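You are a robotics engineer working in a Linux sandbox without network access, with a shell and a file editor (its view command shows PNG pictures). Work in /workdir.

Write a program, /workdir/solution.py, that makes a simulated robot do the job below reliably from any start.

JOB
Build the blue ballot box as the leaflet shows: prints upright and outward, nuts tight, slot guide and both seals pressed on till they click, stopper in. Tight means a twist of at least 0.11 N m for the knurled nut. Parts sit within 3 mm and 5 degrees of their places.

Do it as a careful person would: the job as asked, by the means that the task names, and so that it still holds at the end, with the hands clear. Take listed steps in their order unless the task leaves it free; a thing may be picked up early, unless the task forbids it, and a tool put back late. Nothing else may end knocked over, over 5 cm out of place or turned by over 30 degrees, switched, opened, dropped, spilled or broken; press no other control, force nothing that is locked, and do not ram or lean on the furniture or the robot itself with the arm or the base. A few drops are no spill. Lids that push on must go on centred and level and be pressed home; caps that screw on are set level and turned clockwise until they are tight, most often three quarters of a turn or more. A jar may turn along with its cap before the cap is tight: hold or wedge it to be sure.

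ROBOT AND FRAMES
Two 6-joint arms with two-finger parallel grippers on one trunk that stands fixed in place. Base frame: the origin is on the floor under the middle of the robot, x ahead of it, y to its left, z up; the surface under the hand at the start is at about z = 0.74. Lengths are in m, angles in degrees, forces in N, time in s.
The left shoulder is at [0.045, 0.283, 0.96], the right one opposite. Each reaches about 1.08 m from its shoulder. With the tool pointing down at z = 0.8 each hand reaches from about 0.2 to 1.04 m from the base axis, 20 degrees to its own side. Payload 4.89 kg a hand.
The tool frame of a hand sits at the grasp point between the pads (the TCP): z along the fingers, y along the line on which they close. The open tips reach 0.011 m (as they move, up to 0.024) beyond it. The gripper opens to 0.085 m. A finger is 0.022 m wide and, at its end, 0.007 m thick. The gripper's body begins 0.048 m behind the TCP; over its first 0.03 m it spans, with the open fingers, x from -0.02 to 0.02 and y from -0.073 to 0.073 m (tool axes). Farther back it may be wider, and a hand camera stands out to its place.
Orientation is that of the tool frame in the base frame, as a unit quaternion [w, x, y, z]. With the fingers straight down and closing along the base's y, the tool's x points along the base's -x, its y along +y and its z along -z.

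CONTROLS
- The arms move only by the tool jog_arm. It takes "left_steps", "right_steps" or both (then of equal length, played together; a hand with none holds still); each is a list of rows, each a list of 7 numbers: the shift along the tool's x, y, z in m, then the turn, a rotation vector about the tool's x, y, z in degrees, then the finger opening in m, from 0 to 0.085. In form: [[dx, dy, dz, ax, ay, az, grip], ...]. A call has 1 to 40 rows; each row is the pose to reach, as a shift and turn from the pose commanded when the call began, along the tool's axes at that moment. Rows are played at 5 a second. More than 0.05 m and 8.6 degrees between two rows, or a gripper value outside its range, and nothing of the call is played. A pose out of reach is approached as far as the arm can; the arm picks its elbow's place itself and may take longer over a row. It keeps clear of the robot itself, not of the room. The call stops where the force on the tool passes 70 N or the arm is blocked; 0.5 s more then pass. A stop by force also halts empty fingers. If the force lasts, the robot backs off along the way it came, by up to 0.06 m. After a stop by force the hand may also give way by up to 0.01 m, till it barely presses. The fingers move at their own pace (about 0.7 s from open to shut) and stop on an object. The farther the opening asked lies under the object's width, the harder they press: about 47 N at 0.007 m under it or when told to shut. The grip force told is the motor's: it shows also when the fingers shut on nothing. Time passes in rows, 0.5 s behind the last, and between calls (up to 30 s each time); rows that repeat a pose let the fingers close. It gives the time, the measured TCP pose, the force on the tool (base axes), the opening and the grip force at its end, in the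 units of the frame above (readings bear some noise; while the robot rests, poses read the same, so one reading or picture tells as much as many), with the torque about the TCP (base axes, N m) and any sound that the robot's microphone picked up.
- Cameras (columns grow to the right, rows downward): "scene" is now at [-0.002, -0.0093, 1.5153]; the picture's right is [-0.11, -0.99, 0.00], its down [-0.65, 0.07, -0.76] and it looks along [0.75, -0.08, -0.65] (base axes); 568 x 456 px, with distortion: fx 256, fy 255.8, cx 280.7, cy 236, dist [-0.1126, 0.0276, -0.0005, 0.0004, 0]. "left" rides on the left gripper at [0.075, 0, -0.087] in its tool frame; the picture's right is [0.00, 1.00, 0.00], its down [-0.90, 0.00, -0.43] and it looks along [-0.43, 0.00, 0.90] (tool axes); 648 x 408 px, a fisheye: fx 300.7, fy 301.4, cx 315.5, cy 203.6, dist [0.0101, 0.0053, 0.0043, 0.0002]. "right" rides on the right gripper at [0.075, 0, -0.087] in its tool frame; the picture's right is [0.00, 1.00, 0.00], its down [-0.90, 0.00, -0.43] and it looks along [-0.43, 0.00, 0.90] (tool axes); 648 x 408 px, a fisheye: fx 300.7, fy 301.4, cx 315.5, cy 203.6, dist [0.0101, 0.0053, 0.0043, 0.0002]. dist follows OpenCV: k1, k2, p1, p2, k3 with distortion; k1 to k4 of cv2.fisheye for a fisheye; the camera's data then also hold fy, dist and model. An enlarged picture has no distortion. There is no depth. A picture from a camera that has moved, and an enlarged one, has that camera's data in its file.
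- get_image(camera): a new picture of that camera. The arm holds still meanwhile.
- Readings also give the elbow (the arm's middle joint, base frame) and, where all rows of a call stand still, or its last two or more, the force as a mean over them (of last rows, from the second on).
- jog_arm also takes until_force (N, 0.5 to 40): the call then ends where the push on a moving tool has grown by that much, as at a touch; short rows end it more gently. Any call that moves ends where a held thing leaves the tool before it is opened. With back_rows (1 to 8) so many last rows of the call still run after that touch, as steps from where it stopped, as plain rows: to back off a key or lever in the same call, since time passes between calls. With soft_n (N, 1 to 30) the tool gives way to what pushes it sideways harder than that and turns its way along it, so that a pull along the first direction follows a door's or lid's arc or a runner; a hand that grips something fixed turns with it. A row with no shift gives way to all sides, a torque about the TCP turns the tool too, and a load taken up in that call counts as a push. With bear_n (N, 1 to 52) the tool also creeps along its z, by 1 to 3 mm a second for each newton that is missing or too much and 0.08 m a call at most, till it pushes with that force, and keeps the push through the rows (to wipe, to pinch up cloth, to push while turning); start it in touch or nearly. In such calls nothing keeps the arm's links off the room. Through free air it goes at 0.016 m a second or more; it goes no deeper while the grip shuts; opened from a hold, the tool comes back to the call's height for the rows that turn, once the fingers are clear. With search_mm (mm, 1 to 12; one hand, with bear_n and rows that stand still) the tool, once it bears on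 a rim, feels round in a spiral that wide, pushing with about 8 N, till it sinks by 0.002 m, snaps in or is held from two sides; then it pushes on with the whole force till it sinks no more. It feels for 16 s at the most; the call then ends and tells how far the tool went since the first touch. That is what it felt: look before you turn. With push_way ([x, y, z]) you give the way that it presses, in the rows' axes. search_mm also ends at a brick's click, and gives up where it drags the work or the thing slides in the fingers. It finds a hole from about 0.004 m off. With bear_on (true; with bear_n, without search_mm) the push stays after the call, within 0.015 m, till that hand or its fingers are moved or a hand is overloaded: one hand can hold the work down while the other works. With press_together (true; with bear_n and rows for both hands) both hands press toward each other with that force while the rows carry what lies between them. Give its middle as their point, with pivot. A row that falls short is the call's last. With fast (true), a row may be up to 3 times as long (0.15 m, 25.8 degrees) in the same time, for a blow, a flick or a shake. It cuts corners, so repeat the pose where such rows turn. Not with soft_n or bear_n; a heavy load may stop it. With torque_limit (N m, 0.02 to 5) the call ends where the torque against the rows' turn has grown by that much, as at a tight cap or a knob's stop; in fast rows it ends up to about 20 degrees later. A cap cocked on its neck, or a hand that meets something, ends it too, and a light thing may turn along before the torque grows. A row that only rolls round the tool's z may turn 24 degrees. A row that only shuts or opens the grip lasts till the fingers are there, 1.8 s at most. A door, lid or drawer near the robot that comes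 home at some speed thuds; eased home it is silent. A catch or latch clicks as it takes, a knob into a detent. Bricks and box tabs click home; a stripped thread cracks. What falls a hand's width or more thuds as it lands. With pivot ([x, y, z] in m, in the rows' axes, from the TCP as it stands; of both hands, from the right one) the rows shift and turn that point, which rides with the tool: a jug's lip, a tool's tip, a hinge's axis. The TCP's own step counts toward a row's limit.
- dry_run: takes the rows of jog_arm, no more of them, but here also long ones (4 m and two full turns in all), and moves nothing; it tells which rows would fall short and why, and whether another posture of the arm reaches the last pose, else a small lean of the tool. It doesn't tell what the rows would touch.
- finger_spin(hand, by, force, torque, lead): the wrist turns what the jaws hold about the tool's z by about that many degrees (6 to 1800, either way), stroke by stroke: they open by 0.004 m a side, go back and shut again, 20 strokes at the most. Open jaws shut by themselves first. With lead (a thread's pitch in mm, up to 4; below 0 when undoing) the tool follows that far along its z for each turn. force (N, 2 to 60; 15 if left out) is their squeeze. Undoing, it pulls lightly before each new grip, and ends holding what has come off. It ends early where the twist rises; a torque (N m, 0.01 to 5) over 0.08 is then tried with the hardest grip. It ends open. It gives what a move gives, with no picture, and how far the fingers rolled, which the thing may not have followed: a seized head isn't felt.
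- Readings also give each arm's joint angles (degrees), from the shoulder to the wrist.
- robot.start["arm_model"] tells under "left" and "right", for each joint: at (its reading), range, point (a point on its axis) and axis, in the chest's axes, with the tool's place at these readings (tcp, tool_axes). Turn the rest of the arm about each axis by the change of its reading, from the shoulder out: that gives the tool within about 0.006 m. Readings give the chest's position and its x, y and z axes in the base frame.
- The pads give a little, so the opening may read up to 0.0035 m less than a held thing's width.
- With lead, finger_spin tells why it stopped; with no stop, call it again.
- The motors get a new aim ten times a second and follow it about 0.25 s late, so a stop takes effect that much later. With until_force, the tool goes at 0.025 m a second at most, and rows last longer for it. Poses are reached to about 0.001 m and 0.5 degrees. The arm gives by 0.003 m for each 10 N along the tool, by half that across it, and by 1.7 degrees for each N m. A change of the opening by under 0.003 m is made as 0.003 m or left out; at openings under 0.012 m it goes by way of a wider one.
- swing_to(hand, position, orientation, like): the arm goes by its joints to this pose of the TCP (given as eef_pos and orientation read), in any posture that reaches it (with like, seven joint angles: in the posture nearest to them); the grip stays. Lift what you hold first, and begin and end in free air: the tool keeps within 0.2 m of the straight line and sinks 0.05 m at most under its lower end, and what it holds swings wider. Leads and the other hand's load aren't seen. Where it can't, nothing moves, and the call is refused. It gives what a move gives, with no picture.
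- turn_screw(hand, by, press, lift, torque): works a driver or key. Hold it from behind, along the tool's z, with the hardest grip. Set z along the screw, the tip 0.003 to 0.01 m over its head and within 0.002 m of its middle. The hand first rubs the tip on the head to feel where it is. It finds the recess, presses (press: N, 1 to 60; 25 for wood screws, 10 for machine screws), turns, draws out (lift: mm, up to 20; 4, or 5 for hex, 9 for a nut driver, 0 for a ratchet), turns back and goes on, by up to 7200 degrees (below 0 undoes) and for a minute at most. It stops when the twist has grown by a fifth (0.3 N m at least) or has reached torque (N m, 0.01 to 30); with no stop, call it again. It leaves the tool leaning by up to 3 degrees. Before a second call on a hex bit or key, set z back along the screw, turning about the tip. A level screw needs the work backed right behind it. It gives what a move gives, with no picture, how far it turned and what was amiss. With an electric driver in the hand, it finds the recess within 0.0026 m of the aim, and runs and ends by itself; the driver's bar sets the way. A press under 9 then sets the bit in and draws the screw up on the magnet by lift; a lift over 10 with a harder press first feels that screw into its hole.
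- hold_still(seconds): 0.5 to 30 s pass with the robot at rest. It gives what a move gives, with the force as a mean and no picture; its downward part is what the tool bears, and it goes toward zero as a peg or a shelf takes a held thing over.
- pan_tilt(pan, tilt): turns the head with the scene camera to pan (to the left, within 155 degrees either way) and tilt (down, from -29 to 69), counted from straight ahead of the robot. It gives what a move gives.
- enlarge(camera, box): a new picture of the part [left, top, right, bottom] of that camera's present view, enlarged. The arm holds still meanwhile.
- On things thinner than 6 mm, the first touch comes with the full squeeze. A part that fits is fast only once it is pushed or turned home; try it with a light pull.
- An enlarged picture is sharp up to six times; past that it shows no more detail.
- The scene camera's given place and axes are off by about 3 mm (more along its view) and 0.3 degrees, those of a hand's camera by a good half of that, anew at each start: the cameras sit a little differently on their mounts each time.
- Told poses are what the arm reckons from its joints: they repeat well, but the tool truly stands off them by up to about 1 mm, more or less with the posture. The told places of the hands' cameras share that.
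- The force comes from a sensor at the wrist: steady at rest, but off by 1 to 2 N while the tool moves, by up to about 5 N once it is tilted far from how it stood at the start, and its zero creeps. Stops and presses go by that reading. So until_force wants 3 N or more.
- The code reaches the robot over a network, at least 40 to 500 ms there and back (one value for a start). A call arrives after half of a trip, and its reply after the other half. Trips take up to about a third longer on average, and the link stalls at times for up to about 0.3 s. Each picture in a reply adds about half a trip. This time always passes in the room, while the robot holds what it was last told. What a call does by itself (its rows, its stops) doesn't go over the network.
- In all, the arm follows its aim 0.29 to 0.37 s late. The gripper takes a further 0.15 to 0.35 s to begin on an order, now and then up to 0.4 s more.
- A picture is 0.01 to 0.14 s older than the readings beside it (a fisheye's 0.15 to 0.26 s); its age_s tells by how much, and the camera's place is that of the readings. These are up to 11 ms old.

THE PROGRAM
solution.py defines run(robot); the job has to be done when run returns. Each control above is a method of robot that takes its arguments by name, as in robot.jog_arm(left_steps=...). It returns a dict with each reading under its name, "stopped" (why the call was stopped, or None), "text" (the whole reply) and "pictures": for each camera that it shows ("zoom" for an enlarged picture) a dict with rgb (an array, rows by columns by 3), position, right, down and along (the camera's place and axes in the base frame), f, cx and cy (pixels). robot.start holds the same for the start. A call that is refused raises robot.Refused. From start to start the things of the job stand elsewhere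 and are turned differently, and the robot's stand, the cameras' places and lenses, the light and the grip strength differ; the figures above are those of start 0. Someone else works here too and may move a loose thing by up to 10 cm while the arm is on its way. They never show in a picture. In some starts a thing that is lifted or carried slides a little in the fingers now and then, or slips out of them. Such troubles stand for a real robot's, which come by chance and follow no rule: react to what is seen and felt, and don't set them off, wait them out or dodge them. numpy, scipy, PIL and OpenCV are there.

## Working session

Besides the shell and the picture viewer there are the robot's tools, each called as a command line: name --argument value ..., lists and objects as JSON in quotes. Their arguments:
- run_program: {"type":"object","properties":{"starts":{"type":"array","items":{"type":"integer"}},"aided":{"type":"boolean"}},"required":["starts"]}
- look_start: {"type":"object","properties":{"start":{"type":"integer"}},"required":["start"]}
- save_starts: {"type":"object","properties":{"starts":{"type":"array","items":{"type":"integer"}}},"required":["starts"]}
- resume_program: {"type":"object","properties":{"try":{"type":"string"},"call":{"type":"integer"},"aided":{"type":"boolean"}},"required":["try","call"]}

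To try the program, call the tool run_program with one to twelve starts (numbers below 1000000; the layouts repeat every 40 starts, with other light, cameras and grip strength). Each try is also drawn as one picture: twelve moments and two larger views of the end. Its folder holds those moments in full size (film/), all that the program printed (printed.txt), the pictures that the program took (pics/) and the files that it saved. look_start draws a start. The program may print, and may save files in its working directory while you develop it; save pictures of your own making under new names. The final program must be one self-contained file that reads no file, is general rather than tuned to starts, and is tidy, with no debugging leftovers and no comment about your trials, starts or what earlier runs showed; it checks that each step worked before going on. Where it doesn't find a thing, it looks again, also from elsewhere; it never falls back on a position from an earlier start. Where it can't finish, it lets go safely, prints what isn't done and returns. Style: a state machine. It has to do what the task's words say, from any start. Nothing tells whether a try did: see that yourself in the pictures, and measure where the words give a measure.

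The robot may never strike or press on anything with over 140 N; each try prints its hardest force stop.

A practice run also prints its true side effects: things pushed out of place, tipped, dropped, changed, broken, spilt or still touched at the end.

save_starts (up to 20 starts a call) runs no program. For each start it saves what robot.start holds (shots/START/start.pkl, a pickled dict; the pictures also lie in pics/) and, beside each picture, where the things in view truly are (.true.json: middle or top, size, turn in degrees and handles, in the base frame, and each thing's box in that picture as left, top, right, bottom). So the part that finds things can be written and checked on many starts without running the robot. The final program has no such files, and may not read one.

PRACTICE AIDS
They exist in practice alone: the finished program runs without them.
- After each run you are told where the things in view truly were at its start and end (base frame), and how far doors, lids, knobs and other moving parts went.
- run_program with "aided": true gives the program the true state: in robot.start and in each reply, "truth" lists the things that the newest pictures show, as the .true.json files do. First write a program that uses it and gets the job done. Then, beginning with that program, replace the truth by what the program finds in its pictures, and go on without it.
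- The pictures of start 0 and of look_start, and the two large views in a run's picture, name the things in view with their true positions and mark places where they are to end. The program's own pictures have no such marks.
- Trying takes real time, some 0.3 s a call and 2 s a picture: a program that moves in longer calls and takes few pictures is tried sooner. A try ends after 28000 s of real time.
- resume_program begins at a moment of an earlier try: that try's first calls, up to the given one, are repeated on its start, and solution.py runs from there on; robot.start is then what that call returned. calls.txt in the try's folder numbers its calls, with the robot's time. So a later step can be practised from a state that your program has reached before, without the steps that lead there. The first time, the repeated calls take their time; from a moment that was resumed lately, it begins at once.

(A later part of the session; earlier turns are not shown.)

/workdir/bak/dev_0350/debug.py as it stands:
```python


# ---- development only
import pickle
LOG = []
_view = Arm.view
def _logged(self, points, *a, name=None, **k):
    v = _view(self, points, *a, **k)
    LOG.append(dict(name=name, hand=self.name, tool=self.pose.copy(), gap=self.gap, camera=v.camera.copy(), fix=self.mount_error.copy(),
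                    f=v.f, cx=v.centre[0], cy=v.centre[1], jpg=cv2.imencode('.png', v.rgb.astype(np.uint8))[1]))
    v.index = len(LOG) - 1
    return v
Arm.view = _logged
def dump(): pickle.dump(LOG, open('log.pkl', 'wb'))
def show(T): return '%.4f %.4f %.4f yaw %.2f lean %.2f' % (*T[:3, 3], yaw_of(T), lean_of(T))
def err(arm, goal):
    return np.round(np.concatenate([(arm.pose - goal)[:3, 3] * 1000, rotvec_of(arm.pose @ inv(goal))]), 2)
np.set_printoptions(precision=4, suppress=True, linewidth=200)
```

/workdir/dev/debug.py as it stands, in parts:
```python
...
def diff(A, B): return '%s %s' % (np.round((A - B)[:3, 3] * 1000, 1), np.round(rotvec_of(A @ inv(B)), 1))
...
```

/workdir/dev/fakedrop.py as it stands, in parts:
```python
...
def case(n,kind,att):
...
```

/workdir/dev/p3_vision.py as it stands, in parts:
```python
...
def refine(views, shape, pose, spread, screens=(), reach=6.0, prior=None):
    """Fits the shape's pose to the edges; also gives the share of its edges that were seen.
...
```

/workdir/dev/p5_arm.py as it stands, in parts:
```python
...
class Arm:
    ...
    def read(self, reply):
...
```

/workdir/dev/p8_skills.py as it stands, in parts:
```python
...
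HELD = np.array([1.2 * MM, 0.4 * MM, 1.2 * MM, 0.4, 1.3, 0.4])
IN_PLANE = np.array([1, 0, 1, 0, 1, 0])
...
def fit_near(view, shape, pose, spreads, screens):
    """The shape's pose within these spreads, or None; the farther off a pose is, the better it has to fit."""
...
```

View /tmp/m.png

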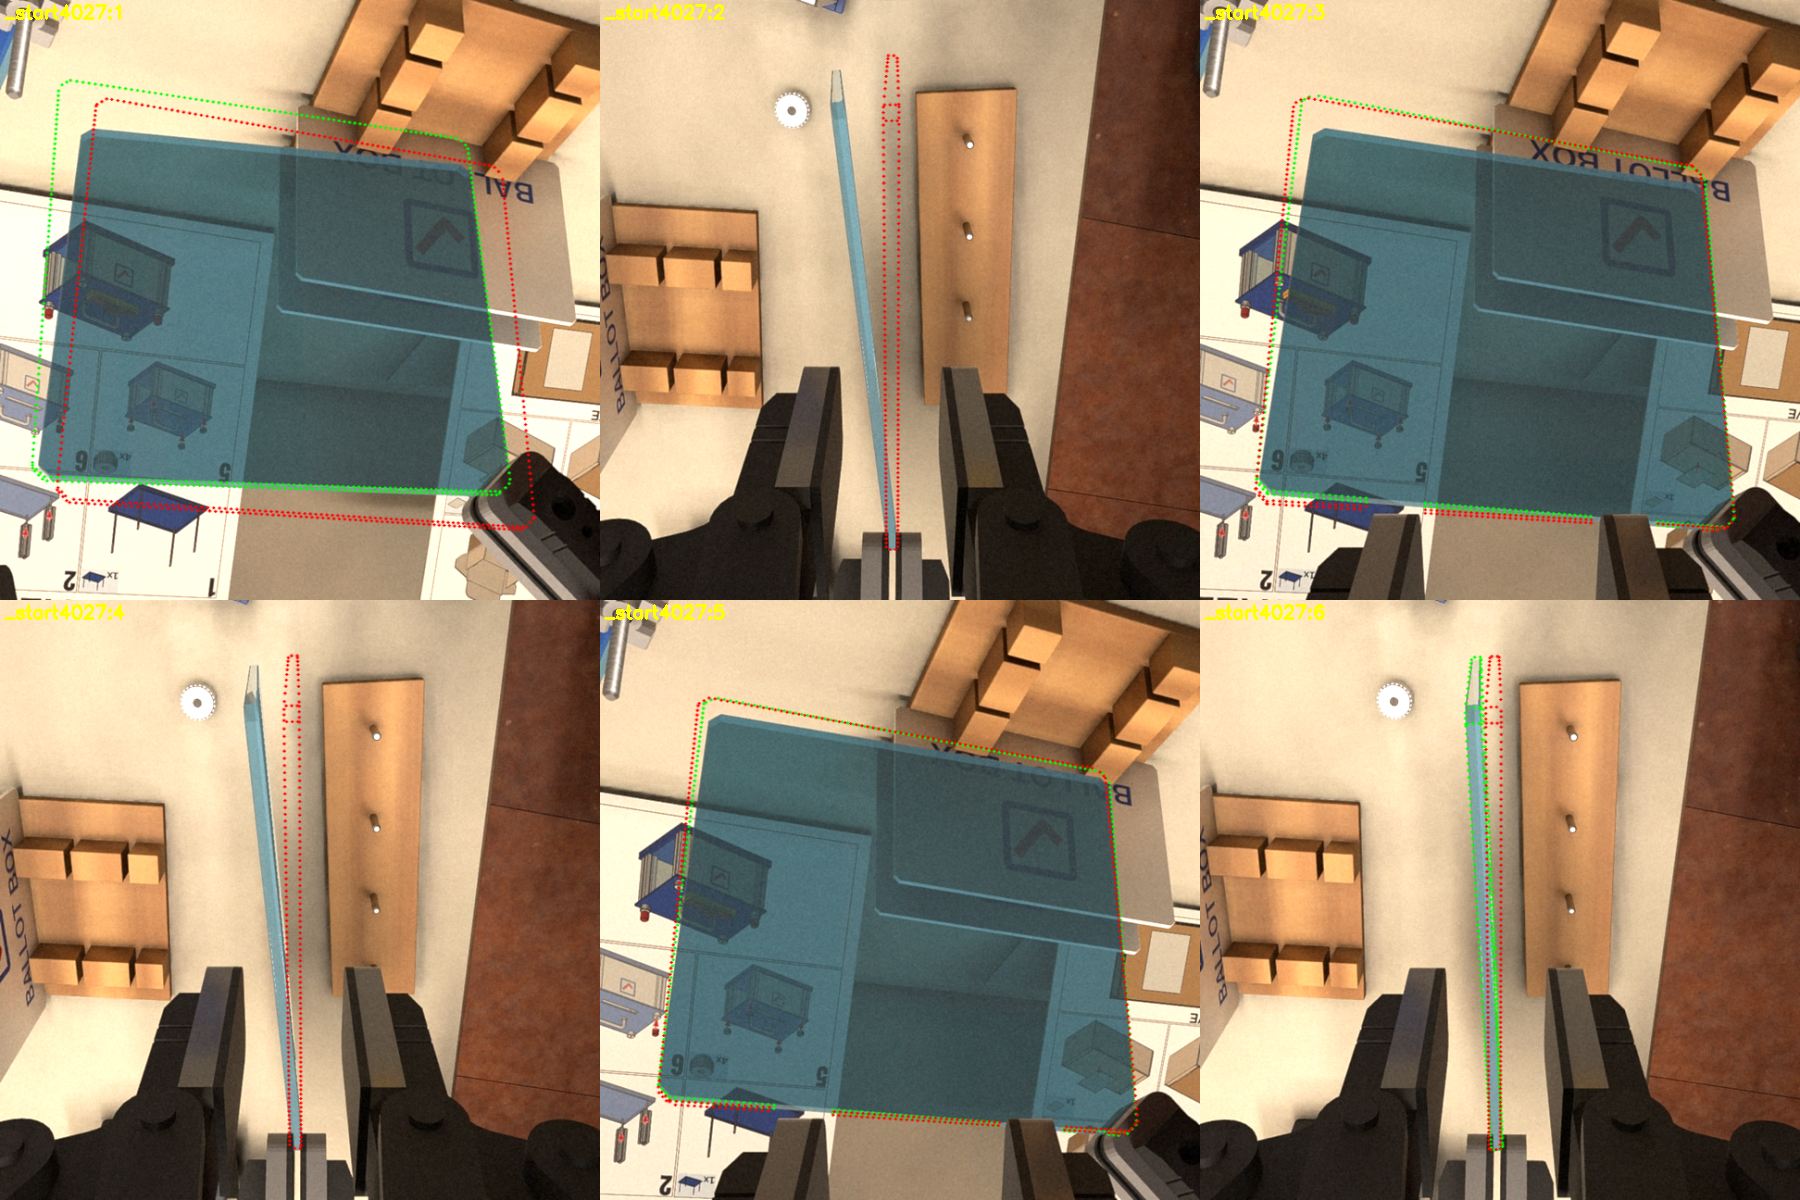

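```bash
cd /workdir && cat dev/lf.py && cat dev/debug.py | head -120
```

```text
# usage: lf.py RUN:view[:k] ... -> /tmp/m.png ; draws the find_fallen results on their views
exec(open('/workdir/dev/lv.py').read())
def fcase(run, i, k=0):
    L = log_of(run); f = L[i]['fallen'][k]; views = []
    for j, scr in zip(f['views'], f['screens']):
        v = view_of(L[j]); v.screens = [(hand_at(g), T) for g, T in scr if g is not None]; views.append(v)
    b = Bench(); b.edge = f['edge']
    for kind, T in f['things']: b.add(kind, T)
    return f, views, b
if __name__ == '__main__' and sys.argv[0].endswith('lf.py'):
    ims, lab = [], []
    for a in sys.argv[1:]:
        run, i, *k = a.split(':'); f, views, b = fcase(run, int(i), int(k[0]) if k else 0)
        for j, v in zip(f['views'], views):
            ims.append(overlay(v, SHAPES[f['kind']], [f['pose']], [], size=400)); lab.append('%s v%d %.2f' % (run[-3:], j, f['weight']))
    tile(ims, min(4, len(ims)), labels=lab)


# ---- development only
import pickle, time, zlib, base64, traceback
np.set_printoptions(precision=4, suppress=True, linewidth=200)
LOG, TRACE, SPY, T0 = [], [], [], time.time()
def note(*a): TRACE.append('%4d %6.1f ' % (SPY[0].n, SPY[0].clock) + ' '.join(map(str, a)))
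def say(*a): note(*a); print(TRACE[-1], flush=True)
def show(T): return '%.4f %.4f %.4f yaw %.2f lean %.2f' % (*T[:3, 3], yaw_of(T), lean_of(T))
def diff(A, B): return '%s %s' % (np.round((A - B)[:3, 3] * 1000, 1), np.round(rotvec_of(A @ inv(B)), 1))
def name_of(shape): return next((k for k, s in SHAPES.items() if s is shape), 'other')
class Spy:
    def __init__(s, robot): s.r, s.n, s.Refused, s.start, s.texts, s.clock = robot, 0, robot.Refused, robot.start, [], 0.0
    def __getattr__(s, name):
        def call(**k):
            r = getattr(s.r, name)(**k); s.n += 1; s.last = r; s.clock = r.get('clock', s.clock)
            s.texts.append('%d %s %s\n%s\n' % (s.n, name, {a: (len(b), np.round(b[-1], 4).tolist()) if a.endswith('steps') else b for a, b in k.items()}, r['text']))
            odd = [l for l in r['text'].splitlines() if l.startswith(('heard', 'stopped'))]
            h = 'left' if 'left_steps' in k else 'right'
            if odd: note('     !', h, '; '.join(o.replace('stopped in ', '').replace('the force on the tool changed by as much as was asked', 'touch').split(';')[0] for o in odd)[:110], np.round(r[h + '_contact_force'], 1), 'z %.4f' % r[h + '_eef_pos'][2], 'gap', r[h + '_finger_gap'])
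            return r
        return call
_view = Arm.view
def _logged(self, points, *a, **k):
    v = _view(self, points, *a, **k); v.index = len(LOG)
    LOG.append(dict(n=SPY[0].n, hand=self.name, tool=self.pose.copy(), gap=self.gap, camera=v.camera.copy(), fix=self.mount_error.copy(), fits=[],
                    f=v.f, cx=v.centre[0], cy=v.centre[1], jpg=cv2.imencode('.png', v.rgb.astype(np.uint8))[1]))
    return v
Arm.view = _logged
_fit_near = fit_near
def fit_near(view, shape, pose, spreads, screens):
    shares = []
    global locate
    _locate = locate
    def locate(*a, **k):
        r = _locate(*a, **k); shares.append(r); return r
    try: seen = _fit_near(view, shape, pose, spreads, screens)
    finally: locate = _locate
    LOG[view.index]['fits'].append(dict(solids=[s.points for s in shape.solids], sharp=[s.sharp for s in shape.solids], lines=shape.lines, prior=pose, spreads=spreads, fits=shares, seen=seen, camera=view.camera.copy(),
                                        screens=[(name_of(s), T) for s, T in screens]))
    note('   see v%d' % view.index, name_of(shape), [round(s, 2) for _, s in shares], diff(seen, pose) if seen is not None else 'NONE')
    return seen
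def traced(cls, name, before=None, after=None):
    f = getattr(cls, name)
    def g(s, *a, **k):
        if before: note(' ', name, before(s, *a, **k))
        r = f(s, *a, **k)
        if after: note(' ', name, '->', after(s, r, *a, **k))
        return r
    setattr(cls, name, g)
traced(Builder, 'stand_by', lambda s, arm, t, g: '%s %s at %s tilt %d spare %d' % (arm.name, t.kind, show(t.pose), lean_of(t.pose @ g.pose @ DOWN), g.spare * 1000))
traced(Builder, 'pinch', None, lambda s, r, arm, t, g: 'gap %.4f' % arm.gap)
traced(Builder, 'tow', lambda s, t: show(t.pose))
traced(Builder, 'present', None, lambda s, r: '%.4f %s' % (r, show(s.left.load.pose)))
traced(Builder, 'slide', lambda s, arm, t, goal: '%s %s' % (t.kind, diff(goal, t.pose)), lambda s, r, arm, t, goal: diff(t.pose, goal))
traced(Builder, 'set_down', lambda s, arm, pose, *a, **k: show(pose))
traced(Builder, 'settle', None, lambda s, r, arm, pose: diff(arm.load.pose, pose))
traced(Builder, 'insert', None, lambda s, r, arm, seat, pose: diff(arm.load.pose, pose))
traced(Builder, 'screw_down', None, lambda s, r, seat: show(seat.part.pose))
traced(Builder, 'press_home', lambda s, seat: s.right.heard, lambda s, r, seat: s.right.heard)
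traced(Crew, 'search', lambda s, kind: kind)
traced(Crew, 'hunt', lambda s, kind, near, *a: '%s %s' % (kind, near), lambda s, r, *a: show(r.pose))
traced(Crew, 'inspect', lambda s, kind, pose, *a: '%s %s' % (kind, show(pose)), lambda s, r, *a: r and show(r.pose))
traced(Builder, 'put_aside', lambda s, t, avoid: '%s %s' % (t.kind, show(t.pose)))
_find_fallen = Bench.find_fallen
def _logged_fallen(s, kind, views, hints=(), mirages=()):
    t0 = time.process_time(); pose, w = _find_fallen(s, kind, views, hints, mirages)
    note('   fallen', kind, ['v%d' % v.index for v in views], 'hints %d' % len(hints), '%.2f' % w, pose is not None and show(pose), 'cpu %.1f' % (time.process_time() - t0))
    LOG[views[0].index].setdefault('fallen', []).append(dict(kind=kind, views=[v.index for v in views], hints=list(hints), mirages=list(mirages), pose=pose, weight=w, edge=s.edge, things=[(t.kind, t.pose.copy()) for t in s.things],
        screens=[[(next((k for k in range(90) if hand_at(k) is sh), None), T) for sh, T in v.screens] for v in views]))
    return pose, w
Bench.find_fallen = _logged_fallen
traced(Crew, 'find_again', lambda s, t: t.kind)
traced(Arm, 'calibrate', None, lambda s, r: '%s %.2f %s' % (s.name, s.trust, diff(s.mount_error, np.eye(4))))
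traced(Bench, 'survey', None, lambda s, r, views: 'edge %.3f missing %s\n' % (s.edge, s.missing()) + '\n'.join('      %s %s' % (t.kind, show(t.pose)) for t in s.things))
def checkpoint(job, spy):
    b = job.bench; T = b.things; ix = lambda t: T.index(t) if t in T else None
    S = dict(n=spy.n, bench=dict(b.__dict__, things=None), things=[dict(t.__dict__, shape=None, carrier=ix(t.carrier), haunts=[(p, ix(c)) for p, c in t.haunts]) for t in T],
             arms=[dict(a.__dict__, robot=None, load=ix(a.load), lens=dict(a.lens, rgb=np.zeros(a.lens['rgb'].shape, np.uint8))) for a in (job.builder.right, job.builder.left)],
             seats=[dict(s.__dict__, part=ix(s.part)) for s in job.seats], state=job.state.name, interrupted=job.interrupted.name,
             trouble=(str(job.trouble), ix(getattr(job.trouble, 'missed', None))))
    return zlib.compress(pickle.dumps(S))
def restore(job, blob, spy):
    S = pickle.loads(zlib.decompress(base64.b64decode(blob))); b = job.bench; b.__dict__.update(S['bench'], things=[]); spy.n = S['n']
    th = lambda i: None if i is None else b.things[i]
    for d in S['things']:
        t = b.add(d['kind'], d['pose']); t.__dict__.update(d, shape=t.shape)
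    for t in b.things: t.carrier, t.haunts = th(t.carrier), [(p, th(c)) for p, c in t.haunts]
    for a, d in zip((job.builder.right, job.builder.left), S['arms']): a.__dict__.update(d, robot=spy, load=th(d['load']))
    job.builder.left.table = job.builder.right.table = TABLE_TOP.boxes(at(b.edge, 0, TABLE))
    for s, d in zip(job.seats, S['seats']): s.__dict__.update({k: v for k, v in d.items() if k in ('done', 'strokes')}, part=th(d['part']))
    job.state, job.interrupted, job.trouble = State[S['state']], State[S['interrupted']], Trouble(S['trouble'][0], th(S['trouble'][1]))
RESUME, STOP_AT = None, None
def run(robot):
    spy = Spy(robot); SPY[:] = [spy]; CP = {}
    if RESUME:
        class Stub: start = dict(robot.start, arm_model={h: dict(point=[[0, 0, 0]]) for h in ('left', 'right')}, pictures={h: dict(position=[0, 0, 0], right=[1, 0, 0], down=[0, 1, 0], along=[0, 0, 1]) for h in ('left', 'right')}, **{'chest position': [0, 0, 0]})
        for h in ('left', 'right'): Stub.start.update({h + '_orientation': [1, 0, 0, 0], h + '_eef_pos': [0, 0, 0], h + '_finger_gap': 0, h + '_contact_force': [0, 0, 0]})
        spy.start = Stub.start
    job = Job(spy)
    if RESUME: restore(job, RESUME, spy)
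    try:
        last = None
        while job.state is not State.END and job.state.name != STOP_AT:
            CP[spy.n] = checkpoint(job, spy)
            note('==', job.state.name, 'wall %d cpu %d' % (time.time() - T0, time.process_time()))
            before = job.trouble
            job.state = job.step()
            if job.trouble is not before: note('TROUBLE', job.trouble, '|', ' < '.join(f.name for f in traceback.extract_tb(job.trouble.__traceback__)[::-1] if f.name != 'g'))
        CP[spy.n] = checkpoint(job, spy)
        say('end wall %d cpu %d' % (time.time() - T0, time.process_time()))
    except Exception:
        traceback.print_exc(); note(traceback.format_exc())
    finally:
        [pickle.dump(LOG[k:k + 30], open('log%02d.pkl' % (k // 30), 'wb')) for k in range(0, len(LOG), 30)]; pickle.dump(CP, open('cp.pkl', 'wb'))
        open('trace.txt', 'w').write('\n'.join(TRACE) + '\n'); open('texts.txt', 'w').write('\n'.join(spy.texts))
```

```bash
cd /workdir && sed -n 286,332p dev/p8_skills.py; cat dev/p5_arm.py
```

```text
        arm.shift(at(z=LIFTS[thing.kind]) @ arm.aim, 0.01)

    def pick(self, arm, things, ways):
        """Lifts the first of the things that the hand can carry along one of the ways; tells if there was one."""
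        for thing in things:
            obstacles = self.obstacles(arm, thing)
            if choice := best_grip(arm, thing, GRIPS[thing.kind], ways, obstacles, obstacles):
                self.lift(arm, thing, choice[0])
                return True
        return False

    def let_go(self, arm, spare=8 * MM):
        arm.load = None
        arm.fingers(min(WIDE, max(13 * MM, arm.gap + spare)))
        arm.shift(arm.within_reach(arm.aim @ at(z=-STAND_OFF)))

    def slide(self, arm, thing, goal):
        """Pinches a thing that carries others and slides it along the table."""
        self.park(self.other(arm))
        grip = sliding_grip(self.bench, arm, thing, goal)
        if not grip:
            raise Trouble(f"the {arm.name} hand can't get at the {thing.kind}")
        self.stand_by(arm, thing, grip)
        self.close_on(arm, thing, grip)
        origin = thing.pose @ thing.origin
        arm.play([T @ inv(arm.hold) for T in sliding(thing.pose, goal, 0.005)], until_force=25)
        self.bench.move(thing, levelled(arm.pose @ arm.hold, TABLE))
        thing.origin = inv(thing.pose) @ origin
        self.let_go(arm)
        self.update(arm, thing)
        if apart(thing.pose, goal) > 0.012:
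            raise Trouble(f"the {thing.kind} didn't slide all the way")

    def set_down(self, arm, pose, blind=False):
        """Lowers the load to that pose; blind, it is lowered by feel alone and the fingers open wider."""
        thing = arm.load
        self.go(arm, at(z=0.025) @ pose @ inv(arm.hold))
        if not blind:
            self.own_look(arm)
            arm.shift(at(z=6 * MM) @ pose @ inv(arm.hold))
        arm.sink(np.arange(1, 33 if blind else 11) * MM, 4)
        self.let_go(arm, 0.025 if blind else 8 * MM)
        thing.pose, thing.haunts = pose, []

    def move_off(self, thing, avoid):
        """Sets a part on a free spot of the table, upright or as much nearer to that as a hand can; tells if one could."""
        spots, turned_over = free_spots(self.bench, self.right, thing, avoid), lean_of(thing.pose) > 20


# ---------------------------------------------------------------- the arms

UPPER_ARM, FOREARM, WRIST_LINK, WRIST_SIDE, HAND_LONG = 0.425, 0.392, 0.1, 0.134, 0.242
WIDE, BERTH = 0.085, 0.035
WRIST = Shape([block(38, 38, (-290, -190))])
TABLE_TOP = Shape([block((-2, 1000), 1500, (-300, 0))])


class Trouble(Exception):
    """A step didn't work out; missed is the thing that wasn't where it should be, if any."""

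    def __init__(self, text, missed=None):
        super().__init__(text)
        self.missed = missed


class Hopeless(Trouble):
    """A trouble that no further try would mend."""


def rod_box(a, b, radius):
    along = unit(b - a)
    flat = unit(np.cross(UP, along))
    return np.concatenate([(a + b) / 2, [norm(b - a) / 2 + radius, radius, radius], along, flat, np.cross(along, flat)])


class Arm:
    """One arm with its gripper and camera."""

    def __init__(self, robot, name):
        self.robot, self.name = robot, name
        start = robot.start
        self.side = 1 if name == "left" else -1
        self.shoulder = np.add(start["chest position"], start["arm_model"][name]["point"][0])
        self.lens = start["pictures"][name]
        self.load, self.hold = None, None
        self.heard, self.table = [], TABLE_TOP.boxes(at(MAP_CORNER[0], 0, TABLE))
        self.read(start)
        self.aim = self.pose
        self.mount = inv(self.pose) @ camera_of(self.lens)
        self.mount_error, self.trust = np.eye(4), 0.0
        self.grip = WIDE

    def read(self, reply):
        w, x, y, z = reply[self.name + "_orientation"]
        self.pose = at(*reply[self.name + "_eef_pos"])
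        self.pose[:3, :3] = Rotation.from_quat([x, y, z, w]).as_matrix()
        self.gap = reply[self.name + "_finger_gap"]
        self.heard += [line for line in reply.get("text", "").splitlines() if line.startswith("heard")]
        if self.load:
            self.load.pose = self.pose @ self.hold
        return reply

    def wrist(self, position, z):
        """The wrist's centre, the way of the link that leads to it, and the arm plane's normal."""
        centre = position - HAND_LONG * z
        x, y = (centre - self.shoulder)[:2]
        heading = np.arctan2(y, x) + self.side * np.arcsin(min(1.0, WRIST_SIDE / np.hypot(x, y)))
        normal = np.array([-np.sin(heading), np.cos(heading), 0.0])
        return centre, unit(np.cross(z, normal)), normal

    def twist(self, T):
        """The angle of the last joint at that pose."""
        link = self.wrist(T[:3, 3], T[:3, 2])[1]
        return np.degrees(np.arctan2(-link @ T[:3, 1], -link @ T[:3, 0]))

    def tool(self, position, z, twist):
        link = self.wrist(position, z)[1]
        T = at(*position)
        T[:3, :3] = np.stack([-link, np.cross(link, z), z], 1)
        return T @ rz(-twist)

    def slack(self, T):
        """How much farther the arm could stretch at that pose."""
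        centre, link, normal = self.wrist(T[:3, 3], T[:3, 2])
        return UPPER_ARM + FOREARM - norm(np.cross(centre - WRIST_LINK * link - self.shoulder, normal))

    def links(self, T):
        """Boxes round the upper arm, the forearm and the wrist at that pose."""
        centre, link, normal = self.wrist(T[:3, 3], T[:3, 2])
        knee = centre - WRIST_LINK * link
        inward = -self.side * WRIST_SIDE * normal
        end = knee - inward
        span = min(norm(end - self.shoulder), UPPER_ARM + FOREARM)
        way = unit(end - self.shoulder)
        along = (UPPER_ARM ** 2 - FOREARM ** 2 + span ** 2) / (2 * span)
        elbow = self.shoulder + along * way + np.sqrt(max(0.0, UPPER_ARM ** 2 - along ** 2)) * np.cross(way, normal)
        return np.array([rod_box(self.shoulder + inward, elbow + inward, 0.055), rod_box(elbow, end, 0.045),
                         rod_box(end, knee, 0.05), rod_box(knee, centre, 0.05)])

    def body(self, T, gap):
        """Boxes round the arm's end, the hand and what it holds at that pose."""
        load = [self.load.shape.boxes(T @ self.hold)] if self.load else []
        return np.vstack([self.links(T), hand_shape(gap).boxes(T)] + load)

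    def strain(self, poses, gap, obstacles):
        """How awkward these poses are for the hand; infinite where it can't take them."""
        slack = min(self.slack(T) for T in poses)
        twist = max(abs(self.twist(T)) for T in poses) if slack > 4 * MM else np.inf
        if twist > 172:
            return np.inf
        hand = [hand_shape(gap).boxes(T) for T in poses]
        fingers = np.vstack([boxes[:4] for boxes in hand])
        rest = np.vstack([boxes[4:] for boxes in hand] + [self.links(T) for T in poses])
        cost = twist / 400 + max(0, 1 - slack / 0.025)
        for boxes, least, ample in ((fingers, MM, 8 * MM), (rest, 5 * MM, 14 * MM)):
            room = clearance(boxes, obstacles)
            if room < least or clearance(boxes, self.table) < least:
                return np.inf
            cost += 2 * max(0, 1 - room / ample)
        return cost

    def space(self, T, berth=BERTH):
        """Boxes that the other arm has to keep out of while this one is at that pose."""
        return np.vstack([grown(self.links(T), berth), grown(WRIST.boxes(T), berth), self.body(T, self.gap)])

    def within_reach(self, T):
        """The pose, drawn toward the shoulder as far as the reach asks."""
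        while self.slack(T) < 3 * MM:
            T = at(*unit((self.shoulder - T[:3, 3]) * [1, 1, 0]) * 4 * MM) @ T
        return T

    def line(self, a, b, step=0.04):
        """Poses from a to b along a straight line, with the last joint turning within its range."""
        ta, tb = self.twist(a), self.twist(b)
        for count in itertools.count(int(max(apart(a, b) / step, angle_between(a, b) / 8)) + 1):
            poses = [self.tool(a[:3, 3] + s * (b - a)[:3, 3], unit(a[:3, 2] + s * (b - a)[:3, 2]), ta + s * (tb - ta))
                     for s in np.arange(1, count + 1) / count]
            if count > 80 or max(map(angle_between, [a] + poses, poses)) < 8:
                return poses

    def play(self, poses, **options):
        """Moves through these poses; gives the last reply."""
        for first in range(0, len(poses), 20):
            batch = poses[first:first + 20]
            steps = [inv(self.aim) @ T for T in batch]
            rows = [[*map(float, T[:3, 3]), *map(float, rotvec_of(T)), float(self.grip)] for T in steps]
            reply = self.read(self.robot.jog_arm(**{self.name + "_steps": rows}, **options))
            if "hand out of reach" in reply["text"]:
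                self.aim = self.pose
                raise Trouble(f"the {self.name} hand can't get there")
            self.aim = self.pose if reply["stopped"] else batch[-1]
            if reply["stopped"]:
                break
        return reply

    def route(self, goal, obstacles):
        """The stops of a free way to the goal, or None: straight, or up, over and down, backing out of tight places."""
        gap, obstacles = self.gap if self.load else max(self.gap, self.grip), np.vstack([obstacles, self.table])

        def room(T):
            return clearance(self.body(T, gap), obstacles)

        def free(a, b, margin):
            return all(room(self.within_reach(T)) > margin for T in self.line(a, b, 0.025))

        def way_up(T, height, margin):
            for out in (T, self.within_reach(T @ at(z=-0.06))):
                up, least = self.within_reach(at(z=max(0.0, height - out[2, 3])) @ out), min(room(T), 8 * MM) - 4 * MM
                if room(up) > margin and free(T, out, least) and free(out, up, least):
                    yield out, up

        if room(goal) < -2 * MM:
            return None
        if free(self.aim, goal, 12 * MM):
            return [goal]
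        levels = [(height, 20 * MM) for height in np.arange(min(self.aim[2, 3], goal[2, 3]), 1.2, 0.02)]
        for height, margin in levels + [(1.05, 3 * MM), (0.9, 3 * MM)]:
            for (out, a), (into, b) in itertools.product(way_up(self.aim, height, margin), way_up(goal, height, margin)):
                if free(a, b, margin):
                    return [out, a, b, into, goal]
        return None

    def travel(self, stops):
        path, last = [], self.aim
        for stop in stops:
            if apart(last, stop) > MM or angle_between(last, stop) > 0.5:
                path += [self.within_reach(T) for T in self.line(last, stop)] + [stop]
            last = stop
        self.arrive(path + [last])

    def shift(self, goal, step=0.02):
        """A short straight move in free air."""
        self.arrive(self.line(self.aim, goal, step) + [goal] * 2)

    def arrive(self, path):
        stopped = self.play(path)["stopped"]
        if not stopped and apart(self.pose, self.aim) > 2.5 * MM:
            self.aim = self.pose
            stopped = self.play(self.line(self.aim, path[-1]) + path[-1:])["stopped"]
        self.check_load()
        if stopped or apart(self.pose, path[-1]) > 6 * MM:
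            raise Trouble(f"the {self.name} hand was held up on its way")

    def fingers(self, grip):
        self.grip = grip
        self.play([self.aim] * 2)

    def grips(self, width):
        """Whether the fingers have stopped on something of about that width."""
        return max(0.5 * width, width - 4 * MM) < self.gap < width + 3 * MM

    def clicked(self):
        """Whether a catch was heard to take, and not to let go since."""
        sounds = [word for line in self.heard for word in line.replace(",", " ").split() if word in ("snap", "click", "pop")]
        return bool(sounds) and sounds[-1] != "pop"

    def check_load(self):
        if self.load and not self.grips(self.load.width):
            lost, self.load = self.load, None
            lost.haunts = [haunt for haunt in lost.haunts if norm((haunt[0] - lost.pose)[:2, 3]) < 0.1]
            raise Trouble(f"the {lost.kind} has left the fingers", lost)

    def sink(self, depths, force):
        """Goes straight down by these depths till it meets that force; tells if it did."""
        met = self.play([at(z=-depth) @ self.aim for depth in depths], until_force=force)["stopped"]
        self.check_load()
        return bool(met)

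    def drag(self, poses, force):
        """Moves through the places of these poses while the fingertips press down with that force."""
        for first in range(1, len(poses), 6):
            stops = [self.aim] + [at(z=(self.aim - T)[2, 3]) @ T for T in poses[first:first + 6]]
            path = [self.aim] * 3 + [T for a, b in zip(stops, stops[1:]) for T in self.line(a, b, 0.007)]
            stopped, self.aim = self.play(path, bear_n=force)["stopped"], self.pose
            if stopped:
                break

    def roll(self, angle, sinking=0.0, **options):
        """Turns the hand about its own axis; tells if it was stopped."""
        steps = np.linspace(0, 1, int(abs(angle) / 23) + 2)
        return bool(self.play([self.aim @ at(z=sinking * s) @ rz(angle * s) for s in steps], **options)["stopped"])

    def view(self, points, margin=12):
        """An enlarged picture of the region where these points lie."""
        local = apply(inv(self.pose @ self.mount), points)
        angle = np.arctan2(norm(local[:, :2]), local[:, 2])
        uv = unit(local[:, :2]) * angle[:, None] * self.lens["f"] + [self.lens["cx"], self.lens["cy"]]
        size = np.array(self.lens["rgb"].shape[1::-1])
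        low, high = np.clip(uv.min(0) - margin, 0, size), np.clip(uv.max(0) + margin, 0, size)
        half = np.clip((high - low).max() / 2, 54, size.min() / 2)
        middle = np.clip((low + high) / 2, half, size - half)
        box = [int(v) for v in (*(middle - half), *(middle + half))]
        picture = self.robot.enlarge(camera=self.name, box=box)["pictures"]["zoom"]
        view = View(picture, self.pose @ self.mount_error @ inv(self.pose) @ camera_of(picture))
        view.screens = [(hand_shape(self.gap), self.pose)]
        return view

    def sighting(self, point, distance, yaw, tilt):
        """The pose from which the camera has that point just above its fingers."""
        T = pointing(yaw, tilt)
        return at(*(point - apply(T @ self.mount @ rx(9), [0, 0, distance]))) @ T

    def calibrate(self):
        """Finds how the camera truly sits from where the open fingers show."""
        pads = Shape([], [apply(inv(self.mount), line) for line in pad_outlines(self.gap)])
        camera = self.pose @ self.mount
        view = self.view(apply(camera, pads.points))
        view.screens = []
        seen, share = locate([view], pads, camera, [2 * MM, 2 * MM, 3.5 * MM, 0.15, 0.15, 0.15], tries=8)
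        if share > self.trust:
            self.mount_error, self.trust = self.mount @ inv(seen) @ self.pose @ self.mount_error, share
```

```bash
cd /workdir && export OMP_NUM_THREADS=1 && sed -n 1,80p dev/lv.py
```

```text
exec(open('/workdir/dev/layouts.py').read())
import functools
@functools.lru_cache(8)
def log_of(run): return load(run)
def case(run,i,k=0):
    e=log_of(run)[i]; f=e['fits'][k]; v=view_of(e); v.camera=f['camera']
    shape=Shape([Solid(p,s) for p,s in zip(f['solids'],f.get('sharp',[True]*99))],f['lines']); screens=[(SHAPES[n],T) for n,T in f['screens']]
    return v,shape,f,screens
def overlay(v,shape,poses,screens,gain=1.4,size=None,crop=False):
    im=np.clip(v.rgb[...,::-1]*gain,0,255).astype(np.uint8); uvs=[]
    for T,col in zip(poses,[(0,255,0),(0,0,255),(255,255,0)]):
        if T is None: continue
        uv=v.project(apply(T,outline(v,shape,T,screens,6)[0])); uvs.append(uv)
        for u,w in uv: cv2.circle(im,(int(u*16),int(w*16)),16,col,-1,cv2.LINE_AA,4)
    if crop:
        a=np.vstack(uvs); o=np.maximum(a.min(0)-25,0).astype(int); h=(a.max(0)+25).astype(int); im=im[o[1]:h[1],o[0]:h[0]]
    if size: s=size/max(im.shape[:2]); im=cv2.resize(im,None,fx=s,fy=s,interpolation=cv2.INTER_AREA if s<1 else cv2.INTER_CUBIC)
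    return im
def tile(ims,cols,name='/tmp/m.png',labels=None):
    h=max(i.shape[0] for i in ims); w=max(i.shape[1] for i in ims); rows=-(-len(ims)//cols); out=np.zeros((h*rows,w*cols,3),np.uint8)
    for k,im in enumerate(ims):
        y,x=h*(k//cols),w*(k%cols); out[y:y+im.shape[0],x:x+im.shape[1]]=im
        if labels: cv2.putText(out,labels[k],(x+4,y+18),0,0.6,(0,255,255),2)
    cv2.imwrite(name,out)
def diff(A, B): return '%s %s' % (np.round((A - B)[:3, 3] * 1000, 1), np.round(rotvec_of(A @ inv(B)), 1))
if __name__=='__main__' and len(sys.argv)>1 and sys.argv[0].endswith('lv.py'):
    ims=[];lab=[]
    for a in sys.argv[1:]:
        run,i,*k=a.split(':'); e=log_of(run)[int(i)]
        if not e['fits'] or k==['r']: im=np.clip(view_of(e).rgb[...,::-1]*1.4,0,255).astype(np.uint8); ims.append(cv2.resize(im,(600,600*im.shape[0]//im.shape[1])))
        else:
            v,shape,f,scr=case(run,int(i),int(k[0]) if k else 0); ims.append(overlay(v,shape,[f['seen'],f['prior']],scr,size=600))
        lab.append(a[-12:])
    tile(ims,min(3,len(ims)),labels=lab)
import zlib
def job_at(run,call=None,robot=None):
    C=load(run,'cp.pkl'); n=max(k for k in C if call is None or k<=call); S=pickle.loads(zlib.decompress(C[n]))
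    class R:
        start=start_of(int(run.split('start')[1])); Refused=ValueError
    job=Job(robot or R); b=job.bench; b.__dict__.update(S['bench'],things=[]); th=lambda i: None if i is None else b.things[i]
    for d in S['things']: t=b.add(d['kind'],d['pose']); t.__dict__.update(d,shape=t.shape)
    for t in b.things: t.carrier,t.haunts=th(t.carrier),[(p,th(c)) for p,c in t.haunts]
    for a,d in zip((job.builder.right,job.builder.left),S['arms']): a.__dict__.update(d,robot=robot,load=th(d['load']))
    for s,d in zip(job.seats,S['seats']): s.__dict__.update(done=d['done'],part=th(d['part']))
    job.state=State[S['state']]; return job
def survey_views(run): return [view_of(e) for i,e in enumerate(log_of(run)[:12]) if i not in (0,5)]
```

```bash
cd /workdir && export OMP_NUM_THREADS=1 && cat > /tmp/t1.py <<'EOF'
import sys; sys.argv=['x']; exec(open('/workdir/dev/lf.py').read())
import time
run='043_start4027'
for i,free in ((1,1.0),(2,2*(1-IN_PLANE)),(3,1.0),(4,2*(1-IN_PLANE)),(5,1.0),(6,2*(1-IN_PLANE)),(12,1.0),(13,2*(1-IN_PLANE)),(19,1.0),(20,2*(1-IN_PLANE))):
    v,shape,f,scr=case(run,i)
    for extra in (0,1,1.5):
        slip=IN_PLANE+np.array([0,0,0,extra,0,extra])
        spreads=[HELD*np.maximum(free*(1+s*slip),0.01) for s in (0,2,6)]
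        t=time.time()
        seen=fit_near(v,shape,f['prior'],spreads,scr)
        sh=None if seen is None else round(refine([v],shape,seen,spreads[0],scr,4.0)[1],2)
        print(i,extra,sh,None if seen is None else diff(seen,f['prior']),round(time.time()-t,1))
EOF
python3 /tmp/t1.py
```

```text
1 0 0.52 [ 0.2 -5.9 -8.9] [-2.3 -0.4 -0.3] 1.8
1 1 0.93 [ 0.1 -5.7 -8.3] [ 0.2 -6.1  5.9] 1.7
1 1.5 0.63 [ 0.  -4.1 -8.4] [-1.8 -5.8  0.2] 1.1
2 0 None None 1.0
2 1 0.68 [-0.6  0.   0. ] [ 0.  -0.7  5.2] 0.8
2 1.5 0.7 [-0.7  0.   0. ] [ 0.  -2.3  5.2] 0.8
3 0 0.55 [ 0.  -0.2 -0.1] [ 1.1 -0.6 -0.2] 1.7
3 1 0.92 [-0.9 -0.5  0.3] [ 2.6 -3.9  4.6] 1.7
3 1.5 0.92 [-0.9 -0.5  0.3] [ 2.6 -3.9  4.6] 1.1
4 0 None None 1.1
4 1 0.79 [-1.1  0.   0. ] [ 0.  -2.9  4.2] 0.9
4 1.5 0.79 [-1.1  0.   0. ] [ 0.  -2.9  4.2] 0.8
5 0 0.62 [ 0.3 -0.2  0.5] [ 0.8 -0.   0.3] 1.2
5 1 0.94 [-0.6 -0.7  0.7] [ 1.7 -1.6  2.9] 1.1
5 1.5 0.94 [-0.6 -0.7  0.7] [ 1.7 -1.6  2.9] 1.1
6 0 0.85 [-0.9 -0.   0. ] [ 0.  -1.2  2.3] 0.4
6 1 0.85 [-0.9 -0.   0. ] [ 0.  -1.2  2.3] 0.4
6 1.5 0.85 [-0.9 -0.   0. ] [ 0.  -1.2  2.3] 0.4
12 0 0.9 [-0.   0.1 -0.2] [ 0.  -0.  -0.1] 0.6
12 1 0.9 [-0.   0.1 -0.2] [ 0.  -0.  -0.1] 0.6
12 1.5 0.9 [-0.   0.1 -0.2] [ 0.  -0.  -0.1] 0.6
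13 0 0.78 [0.3 0.  0. ] [ 0.  -0.1 -0.1] 0.7
13 1 0.78 [0.3 0.  0. ] [ 0.  -0.1 -0.1] 0.8
13 1.5 0.78 [0.3 0.  0. ] [ 0.  -0.1 -0.1] 0.8
19 0 0.89 [ 0.2  1.  -0.5] [-0.1  0.3  0.1] 0.6
19 1 0.89 [ 0.2  1.  -0.5] [-0.1  0.3  0.1] 0.6
19 1.5 0.89 [ 0.2  1.  -0.5] [-0.1  0.3  0.1] 0.6
20 0 0.83 [ 0.1  0.  -0. ] [ 0.  -0.1  0. ] 0.7
20 1 0.83 [ 0.1  0.  -0. ] [ 0.  -0.1  0. ] 0.8
20 1.5 0.83 [ 0.1  0.  -0. ] [ 0.  -0.1  0. ] 0.8
```

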